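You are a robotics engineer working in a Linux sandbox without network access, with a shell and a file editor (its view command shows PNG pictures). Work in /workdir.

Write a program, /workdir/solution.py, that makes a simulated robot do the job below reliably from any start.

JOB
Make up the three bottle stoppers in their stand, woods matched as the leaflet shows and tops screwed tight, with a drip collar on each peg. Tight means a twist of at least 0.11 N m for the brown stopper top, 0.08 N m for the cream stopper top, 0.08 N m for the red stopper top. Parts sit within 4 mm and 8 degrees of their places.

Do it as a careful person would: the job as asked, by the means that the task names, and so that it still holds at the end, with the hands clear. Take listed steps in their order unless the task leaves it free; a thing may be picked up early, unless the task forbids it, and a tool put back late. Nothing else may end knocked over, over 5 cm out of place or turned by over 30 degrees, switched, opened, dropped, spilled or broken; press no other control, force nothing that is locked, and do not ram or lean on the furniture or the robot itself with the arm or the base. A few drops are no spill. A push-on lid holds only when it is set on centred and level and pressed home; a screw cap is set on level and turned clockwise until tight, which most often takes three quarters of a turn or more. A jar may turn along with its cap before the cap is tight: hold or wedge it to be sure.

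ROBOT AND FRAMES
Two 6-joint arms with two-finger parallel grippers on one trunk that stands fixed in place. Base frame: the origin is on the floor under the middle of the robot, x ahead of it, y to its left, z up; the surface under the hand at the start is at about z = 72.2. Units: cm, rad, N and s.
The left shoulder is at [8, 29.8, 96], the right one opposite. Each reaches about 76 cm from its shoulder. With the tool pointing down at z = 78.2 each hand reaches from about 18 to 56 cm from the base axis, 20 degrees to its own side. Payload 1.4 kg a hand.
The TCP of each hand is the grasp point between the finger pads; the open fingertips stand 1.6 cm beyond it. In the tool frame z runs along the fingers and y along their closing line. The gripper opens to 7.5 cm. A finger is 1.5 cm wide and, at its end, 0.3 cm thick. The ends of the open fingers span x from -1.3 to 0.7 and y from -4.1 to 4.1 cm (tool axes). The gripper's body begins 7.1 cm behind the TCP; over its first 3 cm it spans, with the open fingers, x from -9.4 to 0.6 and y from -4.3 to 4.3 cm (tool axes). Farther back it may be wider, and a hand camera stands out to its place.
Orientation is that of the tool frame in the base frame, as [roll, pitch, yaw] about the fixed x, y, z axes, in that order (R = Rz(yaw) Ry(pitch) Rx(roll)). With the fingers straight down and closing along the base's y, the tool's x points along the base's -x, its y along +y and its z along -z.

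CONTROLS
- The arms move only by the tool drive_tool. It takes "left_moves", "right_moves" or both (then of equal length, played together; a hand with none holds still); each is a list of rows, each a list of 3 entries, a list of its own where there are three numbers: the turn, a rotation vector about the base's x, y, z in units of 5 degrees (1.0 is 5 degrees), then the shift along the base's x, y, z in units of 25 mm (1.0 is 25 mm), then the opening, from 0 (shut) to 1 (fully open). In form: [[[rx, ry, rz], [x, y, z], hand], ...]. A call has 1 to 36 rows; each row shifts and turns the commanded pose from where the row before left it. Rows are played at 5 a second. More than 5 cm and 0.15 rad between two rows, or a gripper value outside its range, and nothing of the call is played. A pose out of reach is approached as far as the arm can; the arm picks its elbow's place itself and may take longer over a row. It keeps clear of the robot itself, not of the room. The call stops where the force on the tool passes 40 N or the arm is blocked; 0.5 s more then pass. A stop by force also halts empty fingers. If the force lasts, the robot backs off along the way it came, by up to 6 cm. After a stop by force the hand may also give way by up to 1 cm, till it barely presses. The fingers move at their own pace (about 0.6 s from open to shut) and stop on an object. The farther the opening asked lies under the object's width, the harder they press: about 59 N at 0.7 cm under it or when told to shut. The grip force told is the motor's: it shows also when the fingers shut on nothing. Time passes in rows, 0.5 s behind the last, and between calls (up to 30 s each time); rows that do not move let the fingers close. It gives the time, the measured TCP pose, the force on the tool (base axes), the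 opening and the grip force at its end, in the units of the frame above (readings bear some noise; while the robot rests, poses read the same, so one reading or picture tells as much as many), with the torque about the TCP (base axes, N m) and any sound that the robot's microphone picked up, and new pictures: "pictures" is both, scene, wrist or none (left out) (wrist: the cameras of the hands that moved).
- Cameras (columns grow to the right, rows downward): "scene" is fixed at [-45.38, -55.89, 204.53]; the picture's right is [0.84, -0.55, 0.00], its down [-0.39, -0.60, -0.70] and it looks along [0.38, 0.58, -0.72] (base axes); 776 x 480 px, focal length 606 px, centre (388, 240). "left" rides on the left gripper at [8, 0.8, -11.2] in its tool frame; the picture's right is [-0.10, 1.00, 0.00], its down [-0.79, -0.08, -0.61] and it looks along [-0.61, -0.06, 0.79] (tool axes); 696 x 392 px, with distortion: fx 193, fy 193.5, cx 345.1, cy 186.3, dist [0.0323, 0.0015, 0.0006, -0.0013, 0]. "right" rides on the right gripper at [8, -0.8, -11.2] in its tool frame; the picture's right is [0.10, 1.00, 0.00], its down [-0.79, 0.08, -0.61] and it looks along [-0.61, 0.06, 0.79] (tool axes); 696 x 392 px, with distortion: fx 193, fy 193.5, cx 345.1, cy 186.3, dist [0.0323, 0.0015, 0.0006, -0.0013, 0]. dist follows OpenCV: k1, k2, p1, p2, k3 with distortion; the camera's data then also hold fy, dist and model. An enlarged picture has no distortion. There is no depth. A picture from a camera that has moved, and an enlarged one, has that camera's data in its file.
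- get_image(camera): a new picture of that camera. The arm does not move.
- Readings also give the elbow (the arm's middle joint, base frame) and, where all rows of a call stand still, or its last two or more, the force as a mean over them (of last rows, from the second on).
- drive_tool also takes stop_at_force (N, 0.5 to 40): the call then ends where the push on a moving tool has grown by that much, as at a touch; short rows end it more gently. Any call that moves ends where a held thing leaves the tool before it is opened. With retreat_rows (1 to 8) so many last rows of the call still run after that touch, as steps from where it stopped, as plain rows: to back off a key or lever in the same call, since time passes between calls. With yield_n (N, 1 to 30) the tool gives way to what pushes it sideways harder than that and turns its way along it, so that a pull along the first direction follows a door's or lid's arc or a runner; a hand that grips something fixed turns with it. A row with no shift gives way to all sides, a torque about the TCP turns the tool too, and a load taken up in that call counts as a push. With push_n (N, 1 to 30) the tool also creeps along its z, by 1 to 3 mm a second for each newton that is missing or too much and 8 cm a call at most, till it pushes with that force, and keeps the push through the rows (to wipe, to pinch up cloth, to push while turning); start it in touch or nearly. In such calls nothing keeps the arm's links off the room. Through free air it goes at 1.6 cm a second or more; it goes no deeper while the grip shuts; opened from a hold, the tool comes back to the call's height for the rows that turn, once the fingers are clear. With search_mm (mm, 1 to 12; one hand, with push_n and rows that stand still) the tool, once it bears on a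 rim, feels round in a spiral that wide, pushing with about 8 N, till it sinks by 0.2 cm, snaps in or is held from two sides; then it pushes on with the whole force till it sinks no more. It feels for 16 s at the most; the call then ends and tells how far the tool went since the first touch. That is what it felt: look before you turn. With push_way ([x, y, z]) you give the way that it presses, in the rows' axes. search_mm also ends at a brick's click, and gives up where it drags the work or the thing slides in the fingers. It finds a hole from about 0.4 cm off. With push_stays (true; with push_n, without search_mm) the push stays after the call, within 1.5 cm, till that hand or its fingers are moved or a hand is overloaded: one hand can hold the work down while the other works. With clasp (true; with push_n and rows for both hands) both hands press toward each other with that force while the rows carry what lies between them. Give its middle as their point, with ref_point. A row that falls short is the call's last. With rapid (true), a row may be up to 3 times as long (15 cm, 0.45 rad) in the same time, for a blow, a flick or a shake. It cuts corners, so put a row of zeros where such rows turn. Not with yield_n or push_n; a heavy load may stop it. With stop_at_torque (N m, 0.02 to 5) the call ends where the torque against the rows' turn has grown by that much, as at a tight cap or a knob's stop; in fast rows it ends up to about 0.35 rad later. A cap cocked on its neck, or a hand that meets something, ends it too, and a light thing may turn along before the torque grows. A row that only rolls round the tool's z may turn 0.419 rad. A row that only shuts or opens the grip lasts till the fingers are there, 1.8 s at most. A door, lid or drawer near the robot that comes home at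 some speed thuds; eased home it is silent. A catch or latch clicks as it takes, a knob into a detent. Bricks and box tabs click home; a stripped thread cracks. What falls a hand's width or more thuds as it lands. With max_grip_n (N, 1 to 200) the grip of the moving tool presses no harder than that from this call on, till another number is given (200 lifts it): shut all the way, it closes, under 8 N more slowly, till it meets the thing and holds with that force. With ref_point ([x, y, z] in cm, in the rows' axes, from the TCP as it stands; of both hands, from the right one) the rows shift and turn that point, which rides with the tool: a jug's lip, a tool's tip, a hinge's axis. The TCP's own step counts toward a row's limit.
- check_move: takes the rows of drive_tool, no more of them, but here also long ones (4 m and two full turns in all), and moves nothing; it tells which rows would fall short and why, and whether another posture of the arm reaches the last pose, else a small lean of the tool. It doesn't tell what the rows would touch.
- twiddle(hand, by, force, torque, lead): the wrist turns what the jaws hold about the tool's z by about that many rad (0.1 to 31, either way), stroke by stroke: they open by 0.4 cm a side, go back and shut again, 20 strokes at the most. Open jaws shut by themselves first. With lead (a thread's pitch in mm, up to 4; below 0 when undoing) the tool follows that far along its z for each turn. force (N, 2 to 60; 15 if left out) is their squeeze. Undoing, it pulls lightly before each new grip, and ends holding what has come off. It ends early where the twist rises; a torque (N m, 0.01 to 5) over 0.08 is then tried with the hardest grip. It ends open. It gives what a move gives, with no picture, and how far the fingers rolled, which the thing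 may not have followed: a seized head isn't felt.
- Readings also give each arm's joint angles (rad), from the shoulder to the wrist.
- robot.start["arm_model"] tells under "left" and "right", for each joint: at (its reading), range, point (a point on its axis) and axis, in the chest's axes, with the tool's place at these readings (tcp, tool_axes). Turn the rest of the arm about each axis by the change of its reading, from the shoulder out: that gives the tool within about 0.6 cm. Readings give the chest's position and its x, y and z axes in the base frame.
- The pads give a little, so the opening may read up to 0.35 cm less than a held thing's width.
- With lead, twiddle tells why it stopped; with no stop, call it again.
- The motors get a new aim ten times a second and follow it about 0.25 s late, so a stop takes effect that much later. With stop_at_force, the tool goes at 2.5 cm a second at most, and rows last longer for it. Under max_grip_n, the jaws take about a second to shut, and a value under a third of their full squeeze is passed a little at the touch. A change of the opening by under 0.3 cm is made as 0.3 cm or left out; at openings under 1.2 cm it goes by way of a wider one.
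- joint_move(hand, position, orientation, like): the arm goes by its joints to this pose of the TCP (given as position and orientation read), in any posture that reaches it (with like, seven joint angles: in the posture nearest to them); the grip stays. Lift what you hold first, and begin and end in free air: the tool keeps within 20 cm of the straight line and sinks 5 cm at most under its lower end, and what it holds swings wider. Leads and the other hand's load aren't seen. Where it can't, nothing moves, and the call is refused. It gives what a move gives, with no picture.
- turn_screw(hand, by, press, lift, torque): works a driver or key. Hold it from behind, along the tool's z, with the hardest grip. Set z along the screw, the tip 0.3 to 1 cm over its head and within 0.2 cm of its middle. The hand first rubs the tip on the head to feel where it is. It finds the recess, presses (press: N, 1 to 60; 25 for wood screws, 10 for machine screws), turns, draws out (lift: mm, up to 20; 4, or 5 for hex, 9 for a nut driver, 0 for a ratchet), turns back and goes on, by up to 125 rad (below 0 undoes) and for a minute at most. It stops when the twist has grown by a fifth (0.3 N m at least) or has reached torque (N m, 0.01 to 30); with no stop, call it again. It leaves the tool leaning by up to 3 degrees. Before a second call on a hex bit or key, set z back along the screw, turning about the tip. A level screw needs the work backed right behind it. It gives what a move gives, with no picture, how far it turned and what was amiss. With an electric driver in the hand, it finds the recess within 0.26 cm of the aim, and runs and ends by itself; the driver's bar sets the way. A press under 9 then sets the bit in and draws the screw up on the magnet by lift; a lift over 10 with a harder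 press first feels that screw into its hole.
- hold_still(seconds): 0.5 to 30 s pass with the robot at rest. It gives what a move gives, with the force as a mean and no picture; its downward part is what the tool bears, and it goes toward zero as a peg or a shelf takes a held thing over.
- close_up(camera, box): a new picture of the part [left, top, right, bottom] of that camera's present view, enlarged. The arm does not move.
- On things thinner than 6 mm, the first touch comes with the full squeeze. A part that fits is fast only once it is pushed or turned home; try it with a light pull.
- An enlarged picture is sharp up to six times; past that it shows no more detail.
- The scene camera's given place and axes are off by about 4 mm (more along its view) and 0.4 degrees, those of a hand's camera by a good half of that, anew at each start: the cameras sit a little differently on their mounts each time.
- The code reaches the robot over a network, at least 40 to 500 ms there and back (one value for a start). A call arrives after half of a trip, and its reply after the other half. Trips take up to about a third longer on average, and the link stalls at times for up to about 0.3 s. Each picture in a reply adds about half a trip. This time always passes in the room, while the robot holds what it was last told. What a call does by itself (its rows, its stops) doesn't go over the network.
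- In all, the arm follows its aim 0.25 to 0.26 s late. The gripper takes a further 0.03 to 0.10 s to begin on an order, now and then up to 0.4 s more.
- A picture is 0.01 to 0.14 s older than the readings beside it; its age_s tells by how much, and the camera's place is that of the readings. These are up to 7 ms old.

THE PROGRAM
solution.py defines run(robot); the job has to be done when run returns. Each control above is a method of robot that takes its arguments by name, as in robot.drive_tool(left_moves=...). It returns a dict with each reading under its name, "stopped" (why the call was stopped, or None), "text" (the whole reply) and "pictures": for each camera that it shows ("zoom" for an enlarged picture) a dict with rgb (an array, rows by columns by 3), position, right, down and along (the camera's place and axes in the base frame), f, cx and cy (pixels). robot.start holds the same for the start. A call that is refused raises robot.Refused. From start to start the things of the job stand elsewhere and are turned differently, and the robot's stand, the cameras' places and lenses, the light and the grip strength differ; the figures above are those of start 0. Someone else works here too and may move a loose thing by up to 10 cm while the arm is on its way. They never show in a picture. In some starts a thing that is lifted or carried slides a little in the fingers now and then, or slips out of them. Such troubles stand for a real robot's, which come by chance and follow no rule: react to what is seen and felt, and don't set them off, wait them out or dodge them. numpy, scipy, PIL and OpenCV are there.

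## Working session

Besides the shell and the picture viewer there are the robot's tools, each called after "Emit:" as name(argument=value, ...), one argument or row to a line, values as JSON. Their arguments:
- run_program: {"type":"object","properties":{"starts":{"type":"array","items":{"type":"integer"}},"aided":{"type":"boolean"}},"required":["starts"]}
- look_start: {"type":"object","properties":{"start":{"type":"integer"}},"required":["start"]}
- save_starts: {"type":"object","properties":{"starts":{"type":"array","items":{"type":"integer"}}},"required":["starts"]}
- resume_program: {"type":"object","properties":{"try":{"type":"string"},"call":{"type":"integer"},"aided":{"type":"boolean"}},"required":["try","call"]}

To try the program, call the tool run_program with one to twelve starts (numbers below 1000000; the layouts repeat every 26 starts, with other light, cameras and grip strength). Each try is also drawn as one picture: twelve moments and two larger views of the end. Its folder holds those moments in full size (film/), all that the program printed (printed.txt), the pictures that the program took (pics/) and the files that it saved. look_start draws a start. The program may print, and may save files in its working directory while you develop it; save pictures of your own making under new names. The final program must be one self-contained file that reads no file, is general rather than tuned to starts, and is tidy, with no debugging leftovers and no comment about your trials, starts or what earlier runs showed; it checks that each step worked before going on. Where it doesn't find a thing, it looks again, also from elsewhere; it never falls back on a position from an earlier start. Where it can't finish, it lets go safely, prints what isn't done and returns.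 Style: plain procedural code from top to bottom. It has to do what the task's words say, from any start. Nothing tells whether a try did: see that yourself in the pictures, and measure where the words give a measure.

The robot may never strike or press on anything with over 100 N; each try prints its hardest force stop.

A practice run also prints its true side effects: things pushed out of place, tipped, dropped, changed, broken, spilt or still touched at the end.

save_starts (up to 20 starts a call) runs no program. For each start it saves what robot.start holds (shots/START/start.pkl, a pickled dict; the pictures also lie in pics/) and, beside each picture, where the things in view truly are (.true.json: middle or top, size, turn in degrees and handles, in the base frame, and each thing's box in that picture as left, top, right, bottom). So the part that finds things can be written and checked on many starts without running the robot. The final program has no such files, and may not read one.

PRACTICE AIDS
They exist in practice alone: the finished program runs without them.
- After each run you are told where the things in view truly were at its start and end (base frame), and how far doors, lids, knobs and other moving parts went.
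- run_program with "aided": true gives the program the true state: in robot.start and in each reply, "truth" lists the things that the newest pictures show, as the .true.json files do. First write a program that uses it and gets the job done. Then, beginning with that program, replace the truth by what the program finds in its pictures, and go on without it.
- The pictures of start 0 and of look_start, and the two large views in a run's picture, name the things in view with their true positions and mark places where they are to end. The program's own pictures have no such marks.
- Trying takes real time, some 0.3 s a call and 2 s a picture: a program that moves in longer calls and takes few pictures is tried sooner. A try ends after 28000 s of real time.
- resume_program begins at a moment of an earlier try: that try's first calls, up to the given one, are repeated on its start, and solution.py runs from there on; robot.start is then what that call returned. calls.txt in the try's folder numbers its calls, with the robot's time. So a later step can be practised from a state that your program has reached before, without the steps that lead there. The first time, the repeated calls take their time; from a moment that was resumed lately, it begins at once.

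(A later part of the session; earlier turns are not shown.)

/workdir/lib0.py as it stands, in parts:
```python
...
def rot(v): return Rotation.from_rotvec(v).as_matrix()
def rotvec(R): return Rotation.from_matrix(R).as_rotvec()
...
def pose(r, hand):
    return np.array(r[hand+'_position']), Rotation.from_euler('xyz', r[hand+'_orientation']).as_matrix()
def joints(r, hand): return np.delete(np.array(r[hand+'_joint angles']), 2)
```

```bash
cd /workdir; ls runs; cat runs/*start5/printed.txt | tail -80 | cut -c1-170 | grep -v '^z_'
```

```text
002_start1
004_start5
005_start16
005_start2
005_start5
l1 6.01 times; it has an f, cx and cy of its own {'position': array([ 17.13,  48.26, 107.64]), 'right': array([0.0988, 0.995 , 0.0143]), 'down': array([ 0.7859, -0.0868, 
l2 1.03 times; it has an f, cx and cy of its own {'position': array([ 17.13,  48.26, 107.64]), 'right': array([0.0988, 0.995 , 0.0143]), 'down': array([ 0.7859, -0.0868, 
l3 1.98 times; it has an f, cx and cy of its own {'position': array([ 17.13,  48.26, 107.64]), 'right': array([0.0988, 0.995 , 0.0143]), 'down': array([ 0.7859, -0.0868, 
 left 3 err [-0.11  0.17 -0.22] [ 0.32 -0.   -0.02] F [-3.9, -1.3, -1.6] [0.03, -0.05, -0.04] None 1.2
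time: 1.2
left_position: [29.89, 45.17, 99.78]
left_orientation: [3.136, 0.0, -3.142]
left_ft_force: [-3.9, -1.3, -1.6]
left_ft_torque: [0.03, -0.05, -0.04]
left_width: 7.51
left_gripper_force: 0.1
left_joint angles: [-0.49, 0.185, 0.0, 1.552, 1.401, 1.574, -0.49]
left_elbow: [12.12, 33.2, 121.89]
right_position: [31.14, -11.68, 96.72]
right_orientation: [3.136, -0.003, -3.138]
right_ft_force: [-0.2, -0.2, -0.4]
right_ft_torque: [-0.02, -0.01, 0.01]
right_width: 7.51
right_gripper_force: 0.0
right_joint angles: [0.552, 0.291, 0.0, 1.543, 1.309, 1.564, 0.55]
right_elbow: [14.11, -24.99, 121.3]
left joints allow a turn about the tool's z of: [1.571, -2.618]
chest position: [0.02, -0.0, 96.0]
chest axes: [[1.0, 0.0, 0.0], [0.0, 1.0, 0.0], [0.0, 0.0, 1.0]]
zero left 1 err [-0.09  0.19 -0.21] [ 0.32 -0.11 -0.02] F [-0.9, -0.6, -0.5] [0.05, -0.01, -0.05] None 2.0
zero left 1 err [-0.09  0.19 -0.21] [ 0.32 -0.11 -0.02] F [-1.2, -0.1, 0.0] [0.01, -0.01, -0.03] None 2.8
zero left 1 err [-0.09  0.19 -0.21] [ 0.32 -0.11 -0.02] F [-2.0, 0.0, -0.9] [0.03, 0.0, -0.02] None 3.6
smallx left 1 err [-0.06  0.17 -0.04] [ 0.32 -0.11 -0.02] F [-3.4, -1.5, -1.5] [0.05, 0.03, -0.01] None 4.5
smallx left 1 err [-0.12  0.22 -0.02] [ 0.32 -0.06  0.21] F [-2.9, -2.3, -2.8] [0.04, -0.02, 0.0] None 5.3
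smallx left 1 err [-0.01  0.17 -0.03] [ 0.32 -0.   -0.03] F [-2.6, -1.5, -1.3] [0.03, -0.03, -0.04] None 6.1
smallx left 1 err [-0.01  0.1  -0.02] [ 0.32 -0.11 -0.03] F [-1.7, -0.9, -0.9] [0.04, -0.02, -0.01] None 6.9
smallx left 1 err [-0.03  0.15  0.  ] [ 0.32 -0.11 -0.09] F [-5.5, -0.7, -3.6] [0.06, -0.03, -0.03] None 7.7
smallx left 1 err [-0.1   0.18 -0.09] [ 0.32 -0.   -0.03] F [-1.2, -0.5, 0.0] [0.0, 0.0, 0.01] None 8.5
smally left 1 err [-0.1   0.07 -0.08] [ 0.32 -0.   -0.03] F [-1.0, -0.9, 0.0] [0.04, -0.01, 0.02] None 9.3
smally left 1 err [-0.01  0.16 -0.03] [ 0.32 -0.11 -0.03] F [-2.1, -1.2, -0.7] [0.02, -0.01, 0.03] None 10.1
smally left 1 err [-0.1   0.13 -0.01] [ 0.32 -0.11 -0.03] F [-1.6, -0.9, -2.2] [0.02, 0.01, 0.04] None 10.9
smally left 1 err [-0.08  0.02 -0.02] [ 0.32 -0.11 -0.03] F [-0.8, -1.5, -0.8] [0.04, 0.01, -0.01] None 11.7
smally left 1 err [-0.03  0.01  0.03] [ 0.32 -0.11 -0.03] F [-3.1, -1.2, -0.2] [0.02, -0.03, 0.03] None 12.5
smally left 1 err [-0.01  0.02  0.02] [ 0.32 -0.   -0.09] F [-4.8, -2.4, -3.5] [0.07, -0.03, -0.02] None 13.3
smallz left 1 err [-0.07  0.06 -0.09] [ 0.32 -0.11 -0.03] F [-1.6, -0.3, 0.2] [0.0, -0.02, 0.01] None 14.2
smallz left 1 err [ 0.02 -0.03 -0.09] [ 0.26 -0.   -0.21] F [-3.4, -1.4, -1.1] [0.01, 0.06, -0.04] None 15.0
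smallz left 1 err [-0.01  0.02 -0.04] [ 0.26 -0.   -0.21] F [-5.3, -1.6, -2.4] [0.09, -0.03, 0.0] None 15.8
smallz left 1 err [ 0.    0.   -0.06] [ 0.26 -0.   -0.21] F [-3.9, -2.7, -2.3] [0.04, -0.07, -0.01] None 16.6
smallz left 1 err [-0.08  0.08 -0.05] [0.32 0.   0.03] F [-0.5, -0.5, -0.5] [0.02, 0.01, 0.02] None 17.4
smallz left 1 err [-0.05  0.08 -0.06] [ 0.32 -0.11  0.03] F [-0.9, -0.8, -0.3] [0.05, -0.02, 0.03] None 18.2
cal right 4 err [-0.34 -0.03  0.17] [0.1  0.19 0.04] F [-4.9, -3.0, -1.8] [0.02, -0.05, 0.03] None 20.0
cal right 14 err [-0.04 -0.06 -0.03] [-0.11 -0.2  -0.12] F [-1.4, -0.1, 0.4] [-0.01, 0.0, -0.02] None 23.9
cal right 13 err [-0.27 -0.12  0.1 ] [ 0.2  -0.24 -0.01] F [-1.1, -1.1, 0.1] [0.01, 0.0, -0.01] None 27.6
cal right 10 err [-0.06 -0.03  0.12] [ 0.12 -0.38 -0.24] F [-3.8, -1.8, -2.2] [-0.05, -0.08, 0.01] None 31.0
cal right 10 err [-0.2  -0.06  0.27] [0.46 0.03 0.1 ] F [0.2, 0.6, -0.2] [-0.04, 0.03, -0.03] None 34.0
cal right 9 err [-0.06  0.15  0.09] [ 0.43 -0.22 -0.65] F [1.1, 0.5, -0.2] [-0.02, -0.01, 0.0] None 36.9
cal right 3 err [-0.11 -0.1   0.12] [-0.07  0.6  -0.43] F [-1.6, -0.6, -0.8] [-0.04, 0.04, -0.05] None 38.6
cal right 6 err [-0.11  0.13  0.14] [ 0.29 -0.25 -0.2 ] F [-1.1, -1.7, -1.0] [0.01, 0.03, 0.01] None 40.9
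cal right 7 err [-0.22  0.11  0.18] [-0.06  0.3   0.13] F [-1.5, -0.6, -0.7] [0.0, -0.01, 0.07] None 43.8
cal right 8 err [ 0.2  -0.02  0.12] [-0.04 -0.43 -0.47] F [-0.4, -1.0, -0.5] [-0.01, -0.02, -0.04] None 46.4
cal right 10 err [0.26 0.02 0.13] [ 0.19 -0.2  -0.08] F [-6.0, -2.3, -1.6] [0.03, -0.08, -0.02] None 49.5
cal right 8 err [ 0.06  0.02 -0.05] [-0.34  0.22 -0.7 ] F [0.5, 0.6, 0.3] [-0.02, 0.02, 0.02] None 52.2
cal right 6 err [-0.17  0.03  0.04] [ 0.08  0.03 -0.22] F [-2.0, -1.1, -0.3] [-0.01, 0.02, -0.01] None 54.8
cal right 9 err [-0.06  0.05  0.22] [ 0.33  0.03 -0.58] F [-1.3, -0.8, -0.9] [0.01, 0.02, -0.03] None 57.7
cal right 7 err [0.19 0.02 0.22] [-0.32  0.36  0.01] F [0.8, 0.8, -0.5] [0.02, -0.04, -0.02] None 60.1
cal right 3 err [-0.14  0.02  0.46] [ 0.14  0.02 -0.03] F [-0.9, -1.5, -1.1] [0.02, 0.0, 0.02] None 61.8
 right 14 err [0.02 0.03 0.28] [ 0.09 -0.   -0.32] F [-5.1, 3.1, -2.8] [-0.06, -0.04, 0.04] None 65.5
cal left 14 err [-0.11  0.06  0.03] [ 0.03 -0.09  0.32] F [-1.1, 0.9, -0.1] [-0.01, 0.03, -0.01] None 69.3
cal left 6 err [-0.03  0.1  -0.17] [ 0.1   0.57 -0.14] F [1.4, -0.8, 0.5] [0.03, 0.0, -0.02] None 71.5
cal left 3 err [-0.11 -0.14 -0.25] [0.14 0.22 0.25] F [-4.7, 2.7, -4.0] [0.01, -0.02, 0.02] None 73.2
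cal left 5 err [-0.16 -0.09 -0.02] [-0.02  0.38 -0.17] F [1.8, -1.4, 0.4] [-0.01, 0.03, -0.05] None 75.6
cal left 3 err [-0.02  0.05 -0.08] [0.01 0.16 0.08] F [0.9, 0.6, -0.1] [-0.01, 0.0, 0.03] None 77.3
cal left 7 err [ 0.05  0.13 -0.02] [-0.09 -0.2   0.6 ] F [-0.8, 1.6, -1.0] [0.01, -0.03, -0.01] None 79.8
cal left 6 err [ 0.2  -0.18 -0.09] [-0.24 -0.02 -0.19] F [0.2, -1.3, 0.0] [-0.02, -0.02, -0.02] None 82.1
cal left 9 err [0.03 0.14 0.03] [-0.23 -0.03  0.45] F [-2.7, 2.7, -1.9] [0.01, -0.02, 0.01] None 84.9
cal left 6 err [ 0.05 -0.05 -0.1 ] [ 0.21  0.43 -0.01] F [1.4, -1.6, 0.4] [0.06, 0.03, 0.01] None 87.5
cal left 9 err [-0.01 -0.16  0.06] [-0.36 -0.11  0.23] F [1.6, -2.8, 1.4] [0.03, -0.01, 0.05] None 90.4
cal left 5 err [-0.08  0.   -0.36] [0.15 0.41 0.11] F [1.1, -0.3, -0.4] [0.03, 0.0, -0.04] None 92.5
cal left 10 err [-0.19 -0.01  0.02] [ 0.19 -0.06  0.19] F [-2.0, -1.1, 0.3] [-0.01, 0.01, 0.01] None 95.6
cal left 12 err [-0.06 -0.08  0.11] [-0.09 -0.    0.06] F [0.0, 1.1, -0.6] [0.0, 0.02, 0.01] None 99.4
cal left 12 err [ 0.17 -0.33 -0.15] [0.11 0.11 0.06] F [0.4, -1.2, 0.3] [0.02, -0.07, 0.01] None 102.9
cal left 12 err [-0.25 -0.41  0.09] [-0.25  0.1  -0.22] F [-0.4, 1.0, 0.4] [0.02, 0.03, -0.02] None 106.3
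cal left 9 err [-0.21 -0.26 -0.12] [ 0.04  0.38 -0.12] F [-1.1, 2.3, -0.7] [-0.02, 0.03, -0.04] None 109.2
 left 20 err [-0.34 -0.11 -0.02] [-0.02 -0.11  0.21] F [-2.8, -1.9, -2.4] [0.02, -0.05, -0.02] None 113.9
```

```bash
cd /workdir; python3 -c "
from PIL import Image
import glob,pickle
W=Image.new('RGB',(3*520,2*480))
for i,n in enumerate(sorted(glob.glob('runs/005_start5/g_*'))):
    W.paste(Image.open(n).crop((128,0,648,480)),((i%3)*520,(i//3)*480))
W.save('/workdir/v/a.png')
log=pickle.load(open('runs/005_start5/log.pkl','rb'))
L=[l for l in log if l[3].get('pictures')]
print(len(L))
W=Image.new('RGB',(2*696,3*392))
for i,k in enumerate([0,1,2,3,17,18]):
    W.paste(Image.fromarray(L[k][3]['pictures'][L[k][0]]['rgb']),((i%2)*696,(i//2)*392))
W.save('/workdir/v/b.png')
"
```

```text
32
```

View /workdir/v/a.png

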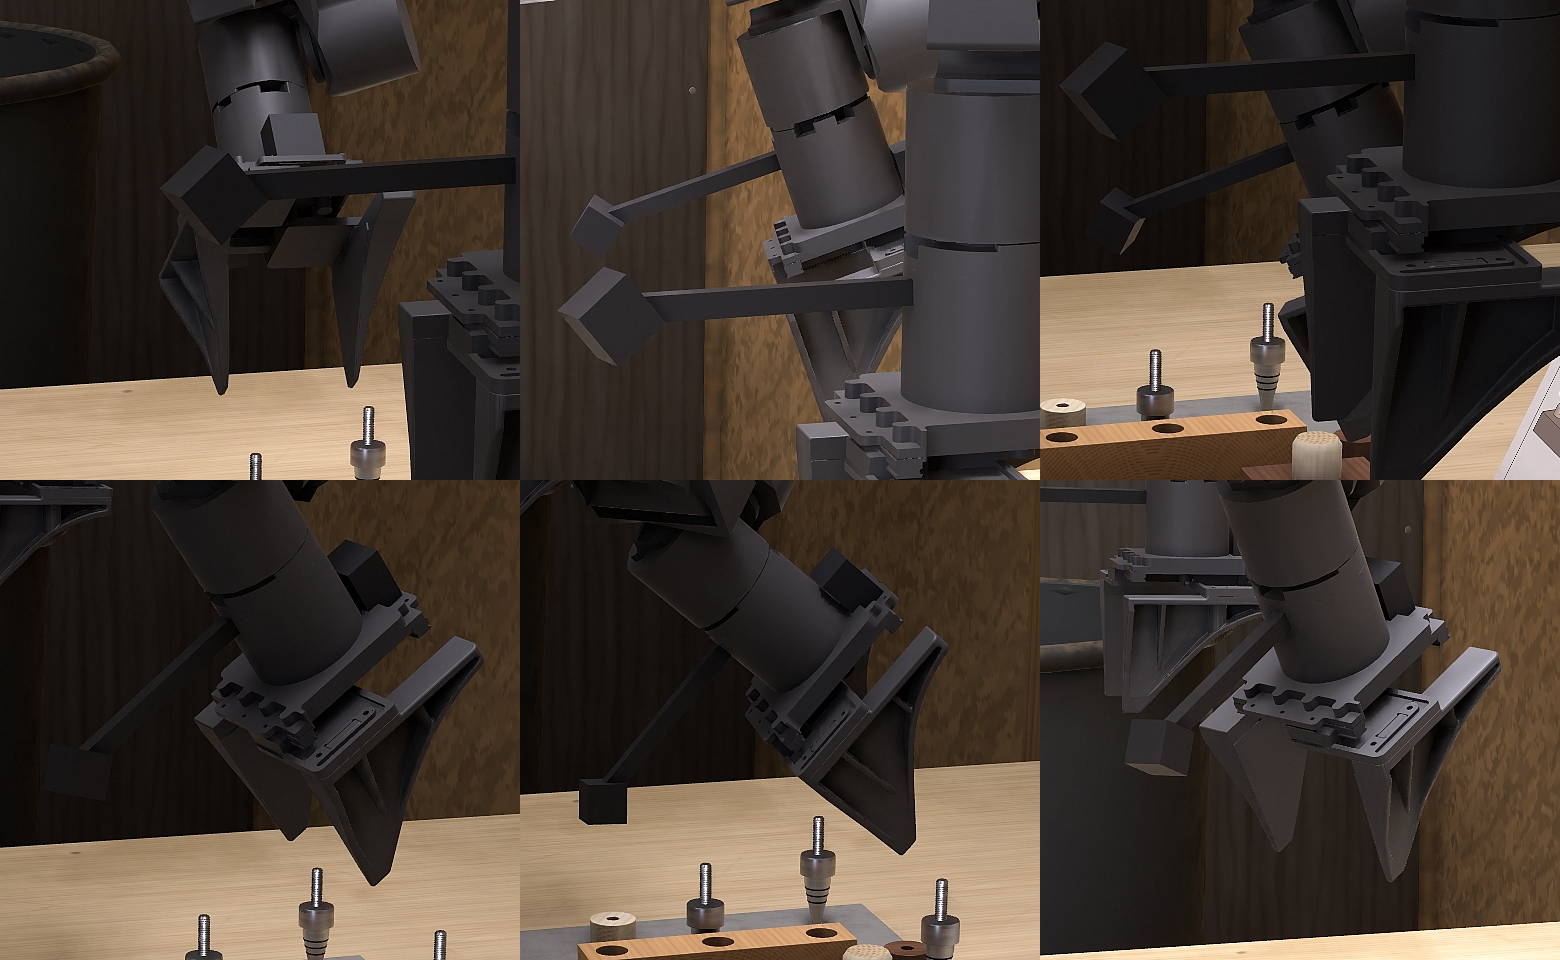

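View /workdir/v/b.png

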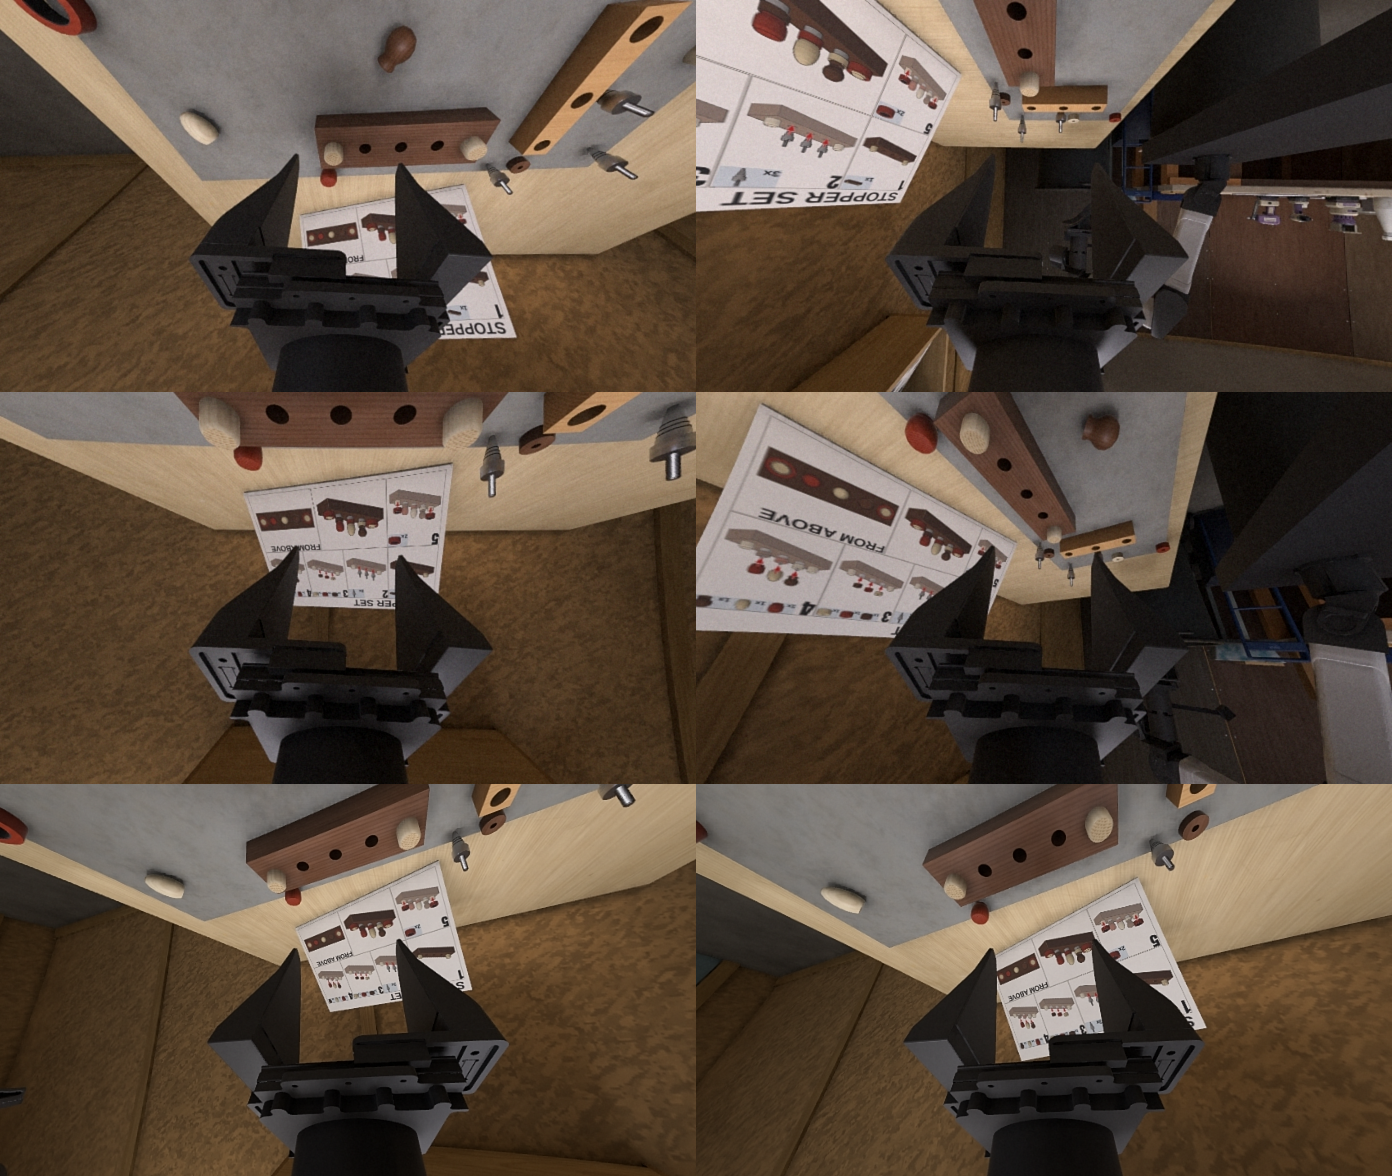

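```bash
cd /workdir; python3 -c "
from PIL import Image, ImageDraw
W=Image.new('RGB',(4*480,6*200))
for i,s in enumerate([1,3,4,6,7,8,10,12,13,17,18,19]):
    for j,c in enumerate(['left','right']):
        im=Image.open(f'/workdir/shots/{s}/pics/000_{c}.png').crop((110,50,590,250))
        ImageDraw.Draw(im).text((5,5),str(s),fill='yellow')
        k=2*i+j
        W.paste(im,((k%4)*480,(k//4)*200))
W.save(f'/workdir/v/a.png')
"
```

```text
(no output)
```

View /workdir/v/a.png

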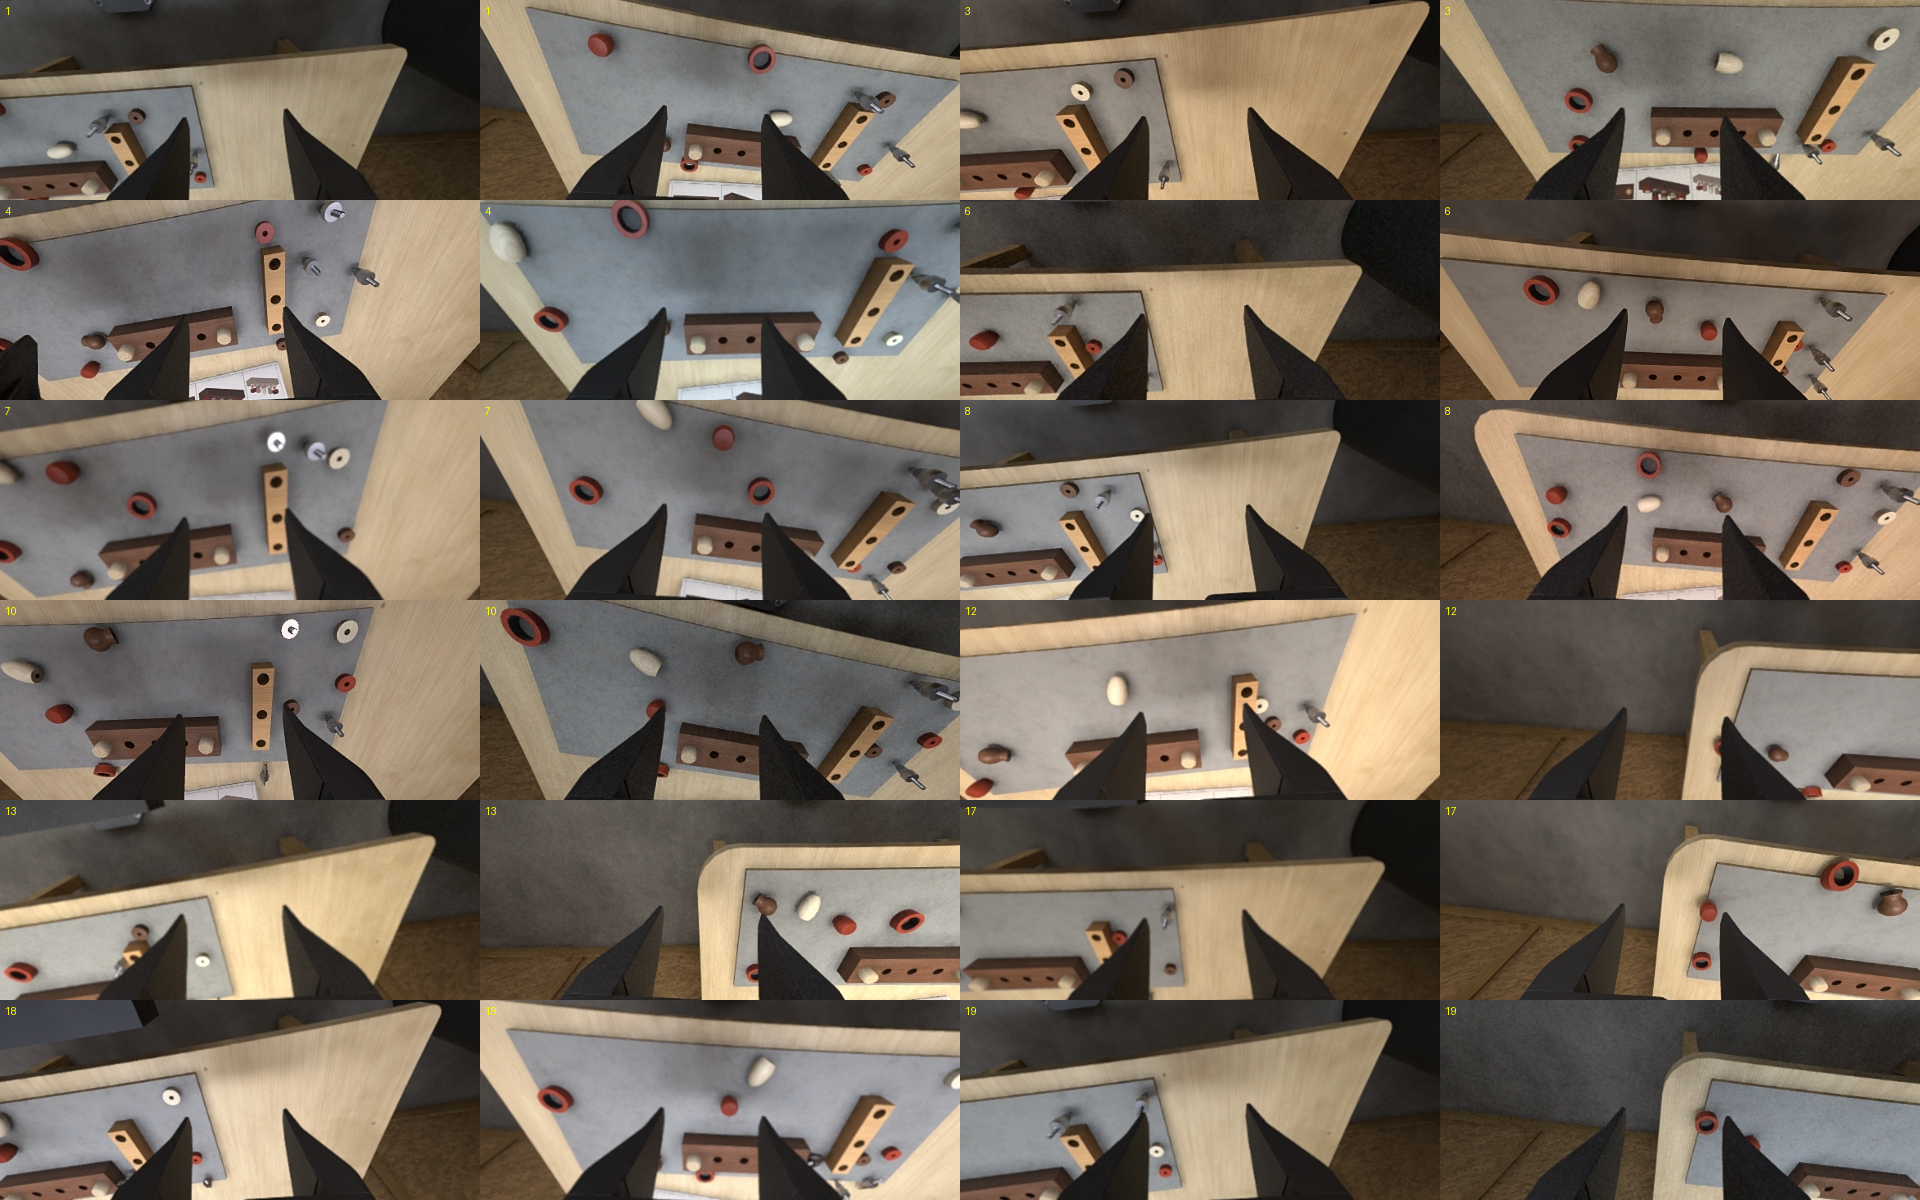

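```bash
cd /workdir; cat > vis0.py <<'EOF'
from lib0 import *
import cv2
np.set_printoptions(precision=2, suppress=True, linewidth=200)
def camera(p):
    R = np.array([p['right'], p['down'], p['along']], float).T
    U,_,V = np.linalg.svd(R)
    return dict(c=np.array(p['position'],float), R=U@V, f=np.array([p['f'], p.get('fy', p['f'])]), m=np.array([p['cx'], p['cy']]), k=np.array(p.get('dist', [0,0,0,0,0]),float), rgb=p['rgb'])
def project(cam, X):
    d = (np.asarray(X,float)-cam['c']) @ cam['R']
    z = np.maximum(d[...,2], 0.5)
    x, y = d[...,0]/z, d[...,1]/z
    k1,k2,p1,p2,_ = cam['k']
    r2 = x*x+y*y
    g = 1+k1*r2+k2*r2*r2
    return np.stack([x*g+2*p1*x*y+p2*(r2+2*x*x), y*g+p1*(r2+2*y*y)+2*p2*x*y], -1)*cam['f']+cam['m']
def ray(cam, uv):
    t = (np.asarray(uv,float)-cam['m'])/cam['f']
    k1,k2,p1,p2,_ = cam['k']
    x,y = t[...,0].copy(), t[...,1].copy()
    for _ in range(12):
        r2=x*x+y*y; g=1+k1*r2+k2*r2*r2
        x,y=(t[...,0]-2*p1*x*y-p2*(r2+2*x*x))/g,(t[...,1]-p1*(r2+2*y*y)-2*p2*x*y)/g
    d=np.stack([x,y,np.ones_like(x)],-1)@cam['R'].T
    return d/np.linalg.norm(d,axis=-1,keepdims=True)
def onplane(cam, uv, z):
    d=ray(cam,uv); return cam['c']+d*((z-cam['c'][2])/d[...,2])[...,None]
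def moved(cam, x):
    return dict(cam, c=cam['c']+x[:3], R=rot(x[3:6])@cam['R'])
def topview(cam, z, x0,x1,y0,y1, res=0.05):
    xs=np.arange(x1,x0,-res); ys=np.arange(y1,y0,-res)
    X=np.stack(list(np.meshgrid(xs,ys,indexing='ij'))+[np.full((len(xs),len(ys)),z)],-1)
    uv=project(cam,X).astype(np.float32)
    return cv2.remap(cam['rgb'],uv[...,0],uv[...,1],cv2.INTER_CUBIC)
EOF
python3 - <<'EOF'
from vis0 import *
from PIL import Image, ImageDraw
d=pickle.load(open('shots/16/start.pkl','rb'))
d2=pickle.load(open('shots/14/start.pkl','rb'))
log=pickle.load(open('runs/005_start5/log.pkl','rb'))
L=[l for l in log if l[3].get('pictures')]
ims=[]
for cam,st in [(camera(L[0][3]['pictures']['right']),(48.5,-1)),(camera(d['pictures']['scene']),(48.5,4))]:
    im=Image.fromarray(topview(cam,77.4,st[0]-22,st[0]+12,st[1]-16,st[1]+36))
    dr=ImageDraw.Draw(im)
    for y in range(-15,36,5): dr.line([( (36-y)*20,0),((36-y)*20,680)],fill='cyan'); dr.text(((36-y)*20+2,2),str(y),fill='yellow')
    for x in range(-20,12,5): dr.line([(0,(12-x)*20),(1040,(12-x)*20)],fill='cyan'); dr.text((2,(12-x)*20+2),str(x),fill='yellow')
    ims.append(np.array(im))
Image.fromarray(np.vstack(ims)).save('v/a.png')
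EOF
```

```text
(no output)
```

View /workdir/v/a.png

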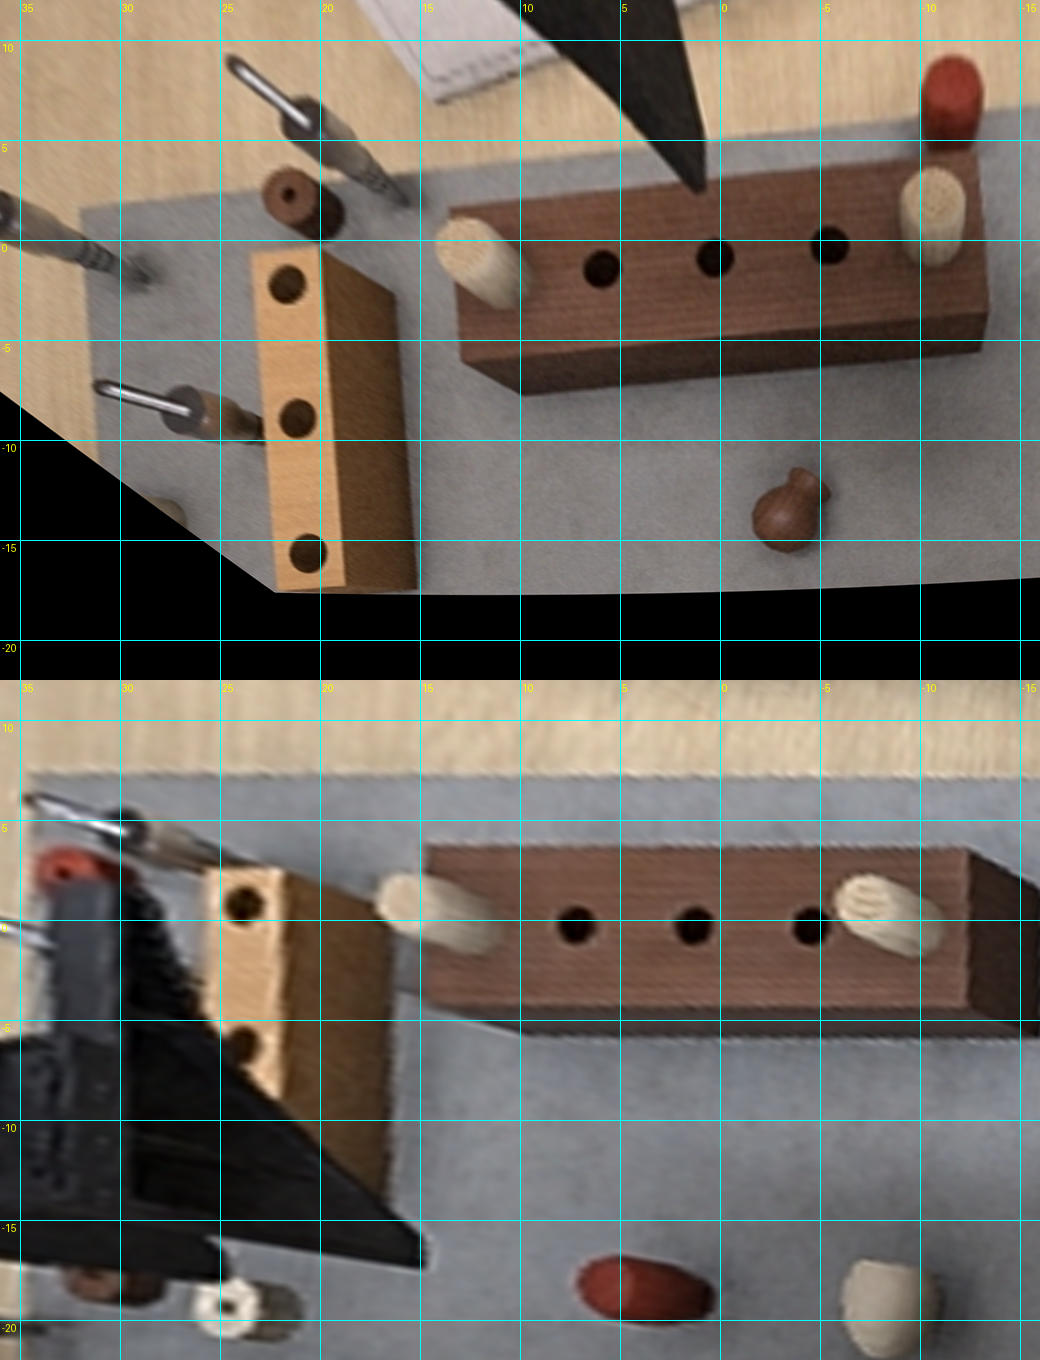

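```bash
cd /workdir; cat > track0.py <<'EOF'
from vis0 import *
import itertools
G = dict(sx=4.0, sy=13.5, sh=4.0, hole=5.8, hr=0.95, bx=16., by=40., bc=-6., rc=-6., ry=22., rx=9., rw=1.8, rh=4., rhole=7.2, rr=1.0)
def box_edges(lo, hi, step, kind):
    out=[]
    for ax in range(3):
        a,b=[i for i in range(3) if i!=ax]
        n=max(2,int((hi[ax]-lo[ax])/step))
        for sa in (0,1):
            for sb in (0,1):
                for t in (np.arange(n)+0.5)/n:
                    X=np.zeros(3); X[ax]=lo[ax]+t*(hi[ax]-lo[ax]); X[a]=(lo,hi)[sa][a]; X[b]=(lo,hi)[sb][b]
                    out.append(np.r_[X, np.eye(3)[ax], np.eye(3)[a]*(2*sa-1), np.eye(3)[b]*(2*sb-1), kind])
    return np.array(out)
def circle(c, r, n, kind):
    a=np.arange(n)*2*np.pi/n
    z=np.zeros(n); up=np.tile([0,0,1.],(n,1))
    return np.c_[c+r*np.c_[np.cos(a),np.sin(a),z], -np.sin(a),np.cos(a),z, up, up, z+kind]
NS={}
def furniture(g):
    def be(lo,hi,step,kind,key):
        if key not in NS: NS[key]=(box_edges(np.zeros(3),np.array(hi)-lo,step,kind), np.array(hi)-lo)
        E,s=NS[key]; E=E.copy(); E[:,:3]=E[:,:3]/s*(np.array(hi)-lo)+lo; return E
    boxes=[(np.array([-g['sx'],-g['sy'],0]),np.array([g['sx'],g['sy'],g['sh']])),
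           (np.array([g['rc']-g['rx'],g['ry']-g['rw'],0]),np.array([g['rc']+g['rx'],g['ry']+g['rw'],g['rh']])),
           (np.array([g['bc']-g['bx'],-g['by'],-1.2]),np.array([g['bc']+g['bx'],g['by'],0]))]
    E=[be(*boxes[0],0.7,0,0), be(*boxes[1],0.9,1,1), be(*boxes[2],1.2,2,2)]
    E[2]=E[2][E[2][:,2]>-0.01]
    E[0]=E[0][E[0][:,2]>0.01]; E[1]=E[1][E[1][:,2]>0.01]
    for i in (-1,0,1):
        E.append(circle(np.array([0,i*g['hole'],g['sh']]),g['hr'],14,0))
        E.append(circle(np.array([g['rc']+i*g['rhole'],g['ry'],g['rh']]),g['rr'],14,1))
    return np.vstack(E), boxes
def hidden(c, X, lo, hi):
    d=X-c
    with np.errstate(divide='ignore',invalid='ignore'):
        t0,t1=(lo+0.05-c)/d,(hi-0.05-c)/d
    a=np.minimum(t0,t1).max(1); b=np.maximum(t0,t1).min(1)
    return (a<b)&(a<0.995)&(b>0)
def grip_mask(cam):
    m=np.zeros(cam['rgb'].shape[:2],np.uint8)
    cv2.fillPoly(m,[np.array([[292,146],[306,146],[304,240],[388,240],[388,146],[404,146],[512,240],[512,275],[440,392],[250,392],[180,275],[180,240]])],1)
    return m
def visible(cam,E,boxes,org,mask):
    X=E[:,:3]+org; v=cam['c']-X
    v/=np.linalg.norm(v,axis=1)[:,None]
    ok=((v*E[:,6:9]).sum(1)>0.05)|((v*E[:,9:12]).sum(1)>0.05)
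    for lo,hi in boxes[:2]: ok&=~hidden(cam['c'],X,lo+org,hi+org)
    uv=project(cam,X); h,w=mask.shape
    ok&=(uv[:,0]>4)&(uv[:,0]<w-5)&(uv[:,1]>4)&(uv[:,1]<h-5)&(-v@cam['R'][:,2]>0.3)
    i=np.where(ok)[0]; ok[i]&=mask[uv[i,1].astype(int),uv[i,0].astype(int)]==0
    return ok
def normals(cam,X,T):
    uv=project(cam,X); t=project(cam,X+0.02*T)-uv
    t/=np.linalg.norm(t,axis=-1,keepdims=True)+1e-9
    return uv,np.stack([t[...,1],-t[...,0]],-1)
def sample(img,uv):
    uv=uv.astype(np.float32)
    return cv2.remap(img,uv[...,0],uv[...,1],cv2.INTER_LINEAR,borderMode=cv2.BORDER_REPLICATE)
def search(img,uv,n,reach):
    s=np.arange(-reach-1,reach+1.01,0.5); t=np.stack([-n[:,1],n[:,0]],-1)
    prof=sum(sample(img,uv[:,None]+s[None,:,None]*n[:,None]+k*t[:,None]) for k in (-1,0,1))/3
    g=np.linalg.norm(prof[:,2:]-prof[:,:-2],axis=2); s=s[1:-1]
    pk=(g[:,1:-1]>=g[:,:-2])&(g[:,1:-1]>g[:,2:])
    sc=np.minimum(g[:,1:-1],25)*pk*np.exp(-0.5*(s[1:-1]/(0.7*reach))**2)
    j=sc.argmax(1)+1; i=np.arange(len(uv))
    a,b,c=g[i,j-1],g[i,j],g[i,j+1]
    off=s[j]+0.25*(a-c)/np.minimum(a-2*b+c,-1e-6)
    return np.clip(off,-reach,reach), (b>4)&pk[i,j-1]
def track(cam,org,pivot,g=G,wide=True):
    E,boxes=furniture(g); mask=grip_mask(cam)
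    img=cam['rgb'].astype(np.float32)
    if wide:
        b=cv2.GaussianBlur(img,(0,0),2.5)
        gx=cv2.Sobel(b,-1,1,0)/8; gy=cv2.Sobel(b,-1,0,1)/8
        ok=visible(cam,E,boxes,org,mask); X=E[ok,:3]+org
        uv,n=normals(cam,X,E[ok,3:6])
        best=[]
        for r in itertools.product(np.radians(np.arange(-7.5,7.6,1.5)),repeat=3):
            R=rot(r); c2=dict(cam,c=pivot+R@(cam['c']-pivot),R=R@cam['R'])
            u=project(c2,X)[None]
            v=np.linalg.norm(sample(gx,u)[0]*n[:,:1]+sample(gy,u)[0]*n[:,1:],axis=1)
            best.append((np.minimum(v,8).mean(),c2))
        best.sort(key=lambda a:-a[0]); starts=[b[1] for b in best[:4]]
    else: starts=[cam]
    img=cv2.GaussianBlur(img,(0,0),0.7)
    res=[]
    for c in starts:
        for reach in (8,8,6,5,4,3,2,2,2):
            ok=visible(c,E,boxes,org,mask); X=E[ok,:3]+org
            uv,n=normals(c,X,E[ok,3:6]); off,good=search(img,uv,n,reach)
            J=np.stack([((project(moved(c,e*1e-4),X)-uv)*n).sum(1)/1e-4 for e in np.eye(6)],1)
            x=np.zeros(6)
            for _ in range(5):
                r=off-J@x; w=good/(1+(r/(0.15*reach))**2)
                x=np.linalg.solve(J.T@(J*w[:,None])+np.diag([1,1,1,100,100,100]),J.T@(w*off))
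            c=moved(c,x)
        res.append(((good&(np.abs(r)<0.6)).sum(),c,ok,uv+n*off[:,None],n,good&(np.abs(r)<1.0),np.sqrt(np.diag(np.linalg.inv(J.T@(J*w[:,None]))))*0.5))
    return max(res,key=lambda a:a[0])
if __name__=='__main__':
    from PIL import Image
    out=[]
    for st,org in [(5,(48.5,-1,73.4)),(2,(48.5,-1,73.4)),(16,(48.5,4,73.4))]:
        log=pickle.load(open(f'runs/005_start{st}/log.pkl','rb'))
        for h,p,R,r in log:
            if not r.get('pictures'): continue
            cam=camera(r['pictures'][h]); p,R=pose(r,h)
            n,c,ok,uv,nn,good,sd=track(cam,np.array(org),p)
            out.append(dict(st=st,org=np.array(org),h=h,q=joints(r,h),p=p,R=R,cam0=cam,cam=c,ok=ok,uv=uv,n=nn,good=good,frac=n/ok.sum(),sd=sd))
    pickle.dump(out,open('track.pkl','wb'))
    print(np.array([o['frac'] for o in out]))
EOF
time python3 track0.py; cat > ba.py <<'EOF'
from track0 import *
from scipy.optimize import least_squares
out=[o for o in pickle.load(open('track.pkl','rb')) if o['frac']>0.4]
keys=['sh','hole','hr','bx','by','bc','rc','ry','rx','rw','rh','rhole','rr','sx','sy']
g=dict(G)
for it in range(3):
    H=np.zeros((len(keys),)*2); b=np.zeros(len(keys))
    E0=furniture(g)[0]; Es=[furniture(dict(g,**{k:g[k]+1e-3}))[0] for k in keys]
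    for o in out:
        n,c,ok,uv,nn,good,sd=track(o['cam'],o['org'],o['p'],g,False); o['cam']=c;o['frac']=n/ok.sum(); o['sd']=sd
        X=E0[ok,:3]+o['org']; u=project(c,X); r=((uv-u)*nn).sum(1)
        Jc=np.stack([((project(moved(c,e*1e-4),X)-u)*nn).sum(1)/1e-4 for e in np.eye(6)],1)[good]
        Jg=np.stack([((project(c,E[ok,:3]+o['org'])-u)*nn).sum(1)/1e-3 for E in Es],1)[good]; r=r[good]
        Jg=Jg-Jc@np.linalg.lstsq(Jc,Jg,rcond=None)[0]
        H+=Jg.T@Jg; b+=Jg.T@r
    H[keys.index('sy'),keys.index('sy')]+=1e9
    dx=np.linalg.solve(H+np.eye(len(keys)),b)
    for k,d in zip(keys,dx): g[k]+=d
    print({k:round(float(v),2) for k,v in g.items()}, np.mean([o['frac'] for o in out]))
pickle.dump(out,open('track2.pkl','wb'))
for o in out:
    if o['st']!=5: continue
    D=o['cam']['R']@o['cam0']['R'].T
    tcp=o['cam']['c']+D@(o['p']-o['cam0']['c'])
    print(o['h'][0],'%.2f'%o['frac'],'dp',tcp-o['p'],'rot base',np.degrees(rotvec(D)),'tool',np.degrees(o['R'].T@rotvec(D)),o['q'])
EOF
python3 ba.py
```

```text
[0.74 0.73 0.59 0.85 0.79 0.83 0.79 0.78 0.82 0.66 0.89 0.8  0.69 0.79 0.85 0.89 0.86 0.82 0.86 0.73 0.63 0.92 0.63 0.84 0.75 0.79 0.78 0.83 0.56 0.75 0.92 0.76 0.74 0.76 0.73 0.87 0.8  0.86 0.82
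 0.79 0.82 0.69 0.83 0.8  0.72 0.79 0.86 0.85 0.9  0.8  0.88 0.74 0.67 0.89 0.57 0.84 0.75 0.77 0.76 0.9  0.64 0.77 0.93 0.76 0.67 0.75 0.35 0.78 0.75 0.8  0.77 0.69 0.78 0.68 0.8  0.7  0.71 0.78
 0.74 0.76 0.91 0.78 0.87 0.74 0.62 0.97 0.84 0.77 0.69 0.86 0.74 0.67 0.76 0.88 0.67 0.76]
{'sx': 4.0, 'sy': 13.5, 'sh': 4.15, 'hole': 5.8, 'hr': 0.95, 'bx': 16.02, 'by': 40.2, 'bc': -6.02, 'rc': -6.04, 'ry': 22.12, 'rx': 8.9, 'rw': 1.81, 'rh': 4.17, 'rhole': 7.1, 'rr': 0.97} 0.7747022301981941
{'sx': 3.99, 'sy': 13.5, 'sh': 4.26, 'hole': 5.81, 'hr': 0.95, 'bx': 16.06, 'by': 40.32, 'bc': -6.02, 'rc': -6.05, 'ry': 22.29, 'rx': 8.83, 'rw': 1.82, 'rh': 4.22, 'rhole': 7.02, 'rr': 0.96} 0.8321859467884068
{'sx': 3.99, 'sy': 13.5, 'sh': 4.29, 'hole': 5.81, 'hr': 0.95, 'bx': 16.07, 'by': 40.3, 'bc': -6.02, 'rc': -6.03, 'ry': 22.46, 'rx': 8.82, 'rw': 1.84, 'rh': 4.16, 'rhole': 7.01, 'rr': 0.97} 0.882718462189644
r 0.88 dp [-0.05 -0.02  0.21] rot base [ 1.48 -0.11 -4.75] tool [-0.71 -0.05  4.92] [0.52 0.48 1.39 1.15 1.66 0.57]
r 0.92 dp [-0.22 -0.36  0.45] rot base [ 1.49  3.04 -2.68] tool [-0.01 -1.27  4.12] [ 0.35  0.44  1.55  0.7   0.81 -0.98]
r 0.66 dp [ 0.04 -0.35  0.05] rot base [ 3.75  0.24 -2.6 ] tool [-0.41  0.32  4.54] [0.81 0.43 1.7  0.33 2.17 0.62]
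r 0.94 dp [-0.27 -0.15  0.35] rot base [ 2.12  1.49 -3.65] tool [-0.21 -1.11  4.32] [ 0.46  0.23  1.67  0.81  1.29 -0.55]
r 0.91 dp [-0.03 -0.11  0.04] rot base [ 3.19  0.32 -3.48] tool [-0.1   0.29  4.72] [0.83 0.33 1.53 0.74 2.07 0.69]
r 0.89 dp [-0.3  -0.21  0.41] rot base [ 2.72  2.04 -2.86] tool [-0.45 -1.03  4.3 ] [ 0.41 -0.15  2.14  0.48  1.21 -0.42]
r 0.90 dp [-0.29 -0.43  0.46] rot base [ 2.03  2.84 -2.74] tool [-0.12 -1.01  4.32] [ 0.45 -0.05  2.1   0.41  1.   -0.58]
r 0.89 dp [-0.14 -0.18  0.05] rot base [ 2.41  1.4  -3.72] tool [-0.66 -0.34  4.58] [0.83 0.19 1.58 0.88 1.66 0.16]
r 0.91 dp [-0.17 -0.04  0.19] rot base [ 3.44  0.07 -3.1 ] tool [-0.51  0.17  4.6 ] [0.66 0.25 1.65 0.65 2.01 0.56]
r 0.84 dp [ 0.06 -0.08 -0.15] rot base [ 1.08  0.9  -4.85] tool [-0.3   0.02  5.04] [0.95 0.69 1.16 1.07 1.63 0.25]
r 0.93 dp [ 0.05 -0.17  0.2 ] rot base [ 1.44 -0.45 -4.72] tool [-0.69  0.25  4.9 ] [0.47 0.7  1.03 1.31 1.7  0.95]
r 0.93 dp [-0.06 -0.27  0.18] rot base [ 3.37  0.59 -3.38] tool [-0.8  -0.36  4.73] [0.58 0.05 1.91 0.58 1.75 0.24]
r 0.93 dp [-0.27 -0.32  0.25] rot base [ 2.68  2.   -2.88] tool [-0.58 -0.83  4.3 ] [ 0.58  0.28  1.57  0.6   1.37 -0.24]
r 0.89 dp [-0.27 -0.23 -0.02] rot base [ 0.89  0.79 -4.81] tool [ 0.1  -1.01  4.85] [ 0.8   0.68  1.16  1.21  1.45 -0.94]
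r 0.88 dp [-0.3  -0.16  0.37] rot base [ 2.12  1.89 -3.48] tool [-0.27 -1.02  4.37] [ 0.47  0.04  2.08  0.53  1.24 -0.54]
r 0.95 dp [-0.19 -0.14  0.09] rot base [ 1.64  1.38 -4.15] tool [-0.4  -0.83  4.58] [ 0.75  0.25  1.7   0.86  1.45 -0.32]
l 0.88 dp [-0.02  0.63 -0.15] rot base [ 2.21  1.58 -0.8 ] tool [-0.04  2.7   0.87] [ 0.55  0.46  1.28  1.07  1.48 -0.26]
l 0.92 dp [ 0.31  0.99 -0.71] rot base [ 2.98  1.25 -1.1 ] tool [-1.37  1.85  2.53] [0.86 0.2  1.6  0.77 1.96 0.53]
l 0.93 dp [-0.07  0.64 -0.49] rot base [ 2.36  1.53 -1.29] tool [-1.28  2.04  1.93] [0.65 0.77 0.7  1.3  1.73 0.38]
l 0.90 dp [ 0.11  0.57 -0.54] rot base [ 2.09  1.6  -1.43] tool [-1.08  1.92  2.03] [0.58 0.2  1.68 0.87 1.74 0.39]
l 0.84 dp [ 0.15  0.65 -0.38] rot base [ 2.63  1.78 -0.78] tool [-2.13  1.39  2.06] [0.64 0.15 1.93 0.69 1.92 0.71]
l 0.93 dp [ 0.23  0.86 -0.79] rot base [ 3.08  1.16 -0.66] tool [-1.03  2.57  1.91] [0.8  0.34 1.56 0.49 1.75 0.19]
l 0.78 dp [ 0.15  0.58 -0.42] rot base [ 2.56  1.51 -1.14] tool [-1.69  1.78  2.02] [0.7  0.03 1.92 0.83 1.8  0.55]
l 0.94 dp [ 0.32  1.01 -0.61] rot base [ 3.15  1.2  -0.76] tool [-1.61  2.56  1.67] [0.88 1.01 0.62 1.06 1.74 0.34]
l 0.88 dp [ 0.47  1.04 -0.52] rot base [ 3.59  1.21 -0.92] tool [-1.75  0.85  3.38] [1.02 0.26 1.81 0.62 2.31 0.95]
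l 0.86 dp [ 0.23  0.83 -0.29] rot base [ 2.95  1.02 -1.17] tool [-1.38  2.69  1.41] [0.9  0.7  1.19 1.09 1.6  0.2 ]
l 0.85 dp [ 0.35  1.11 -0.57] rot base [ 3.27  1.18 -0.99] tool [-1.68  2.35  2.16] [0.93 0.5  1.57 0.59 1.84 0.47]
l 0.88 dp [-0.14  0.46 -0.28] rot base [ 1.59  1.25 -0.65] tool [ 1.31  1.64 -0.29] [ 0.4   0.27  1.81  0.7   0.93 -1.  ]
l 0.75 dp [ 0.31  1.07 -0.39] rot base [ 2.87  1.05 -1.14] tool [-2.2   1.46  1.93] [0.91 0.54 1.32 1.04 1.79 0.74]
l 0.78 dp [0.14 0.3  0.01] rot base [ 2.26  1.23 -1.13] tool [0.93 2.4  1.12] [ 0.75  0.37  1.46  1.31  1.56 -0.68]
l 0.94 dp [-0.08  0.5  -0.54] rot base [ 2.45  1.71 -1.18] tool [-1.06  2.17  2.13] [0.59 0.43 1.29 0.86 1.78 0.33]
l 0.88 dp [ 0.43  1.15 -0.49] rot base [ 3.54  1.05 -1.11] tool [-2.41  1.28  2.74] [1.08 0.79 1.09 0.96 2.02 0.94]
real	0m34.108s
user	0m31.521s
sys	0m1.118s
```

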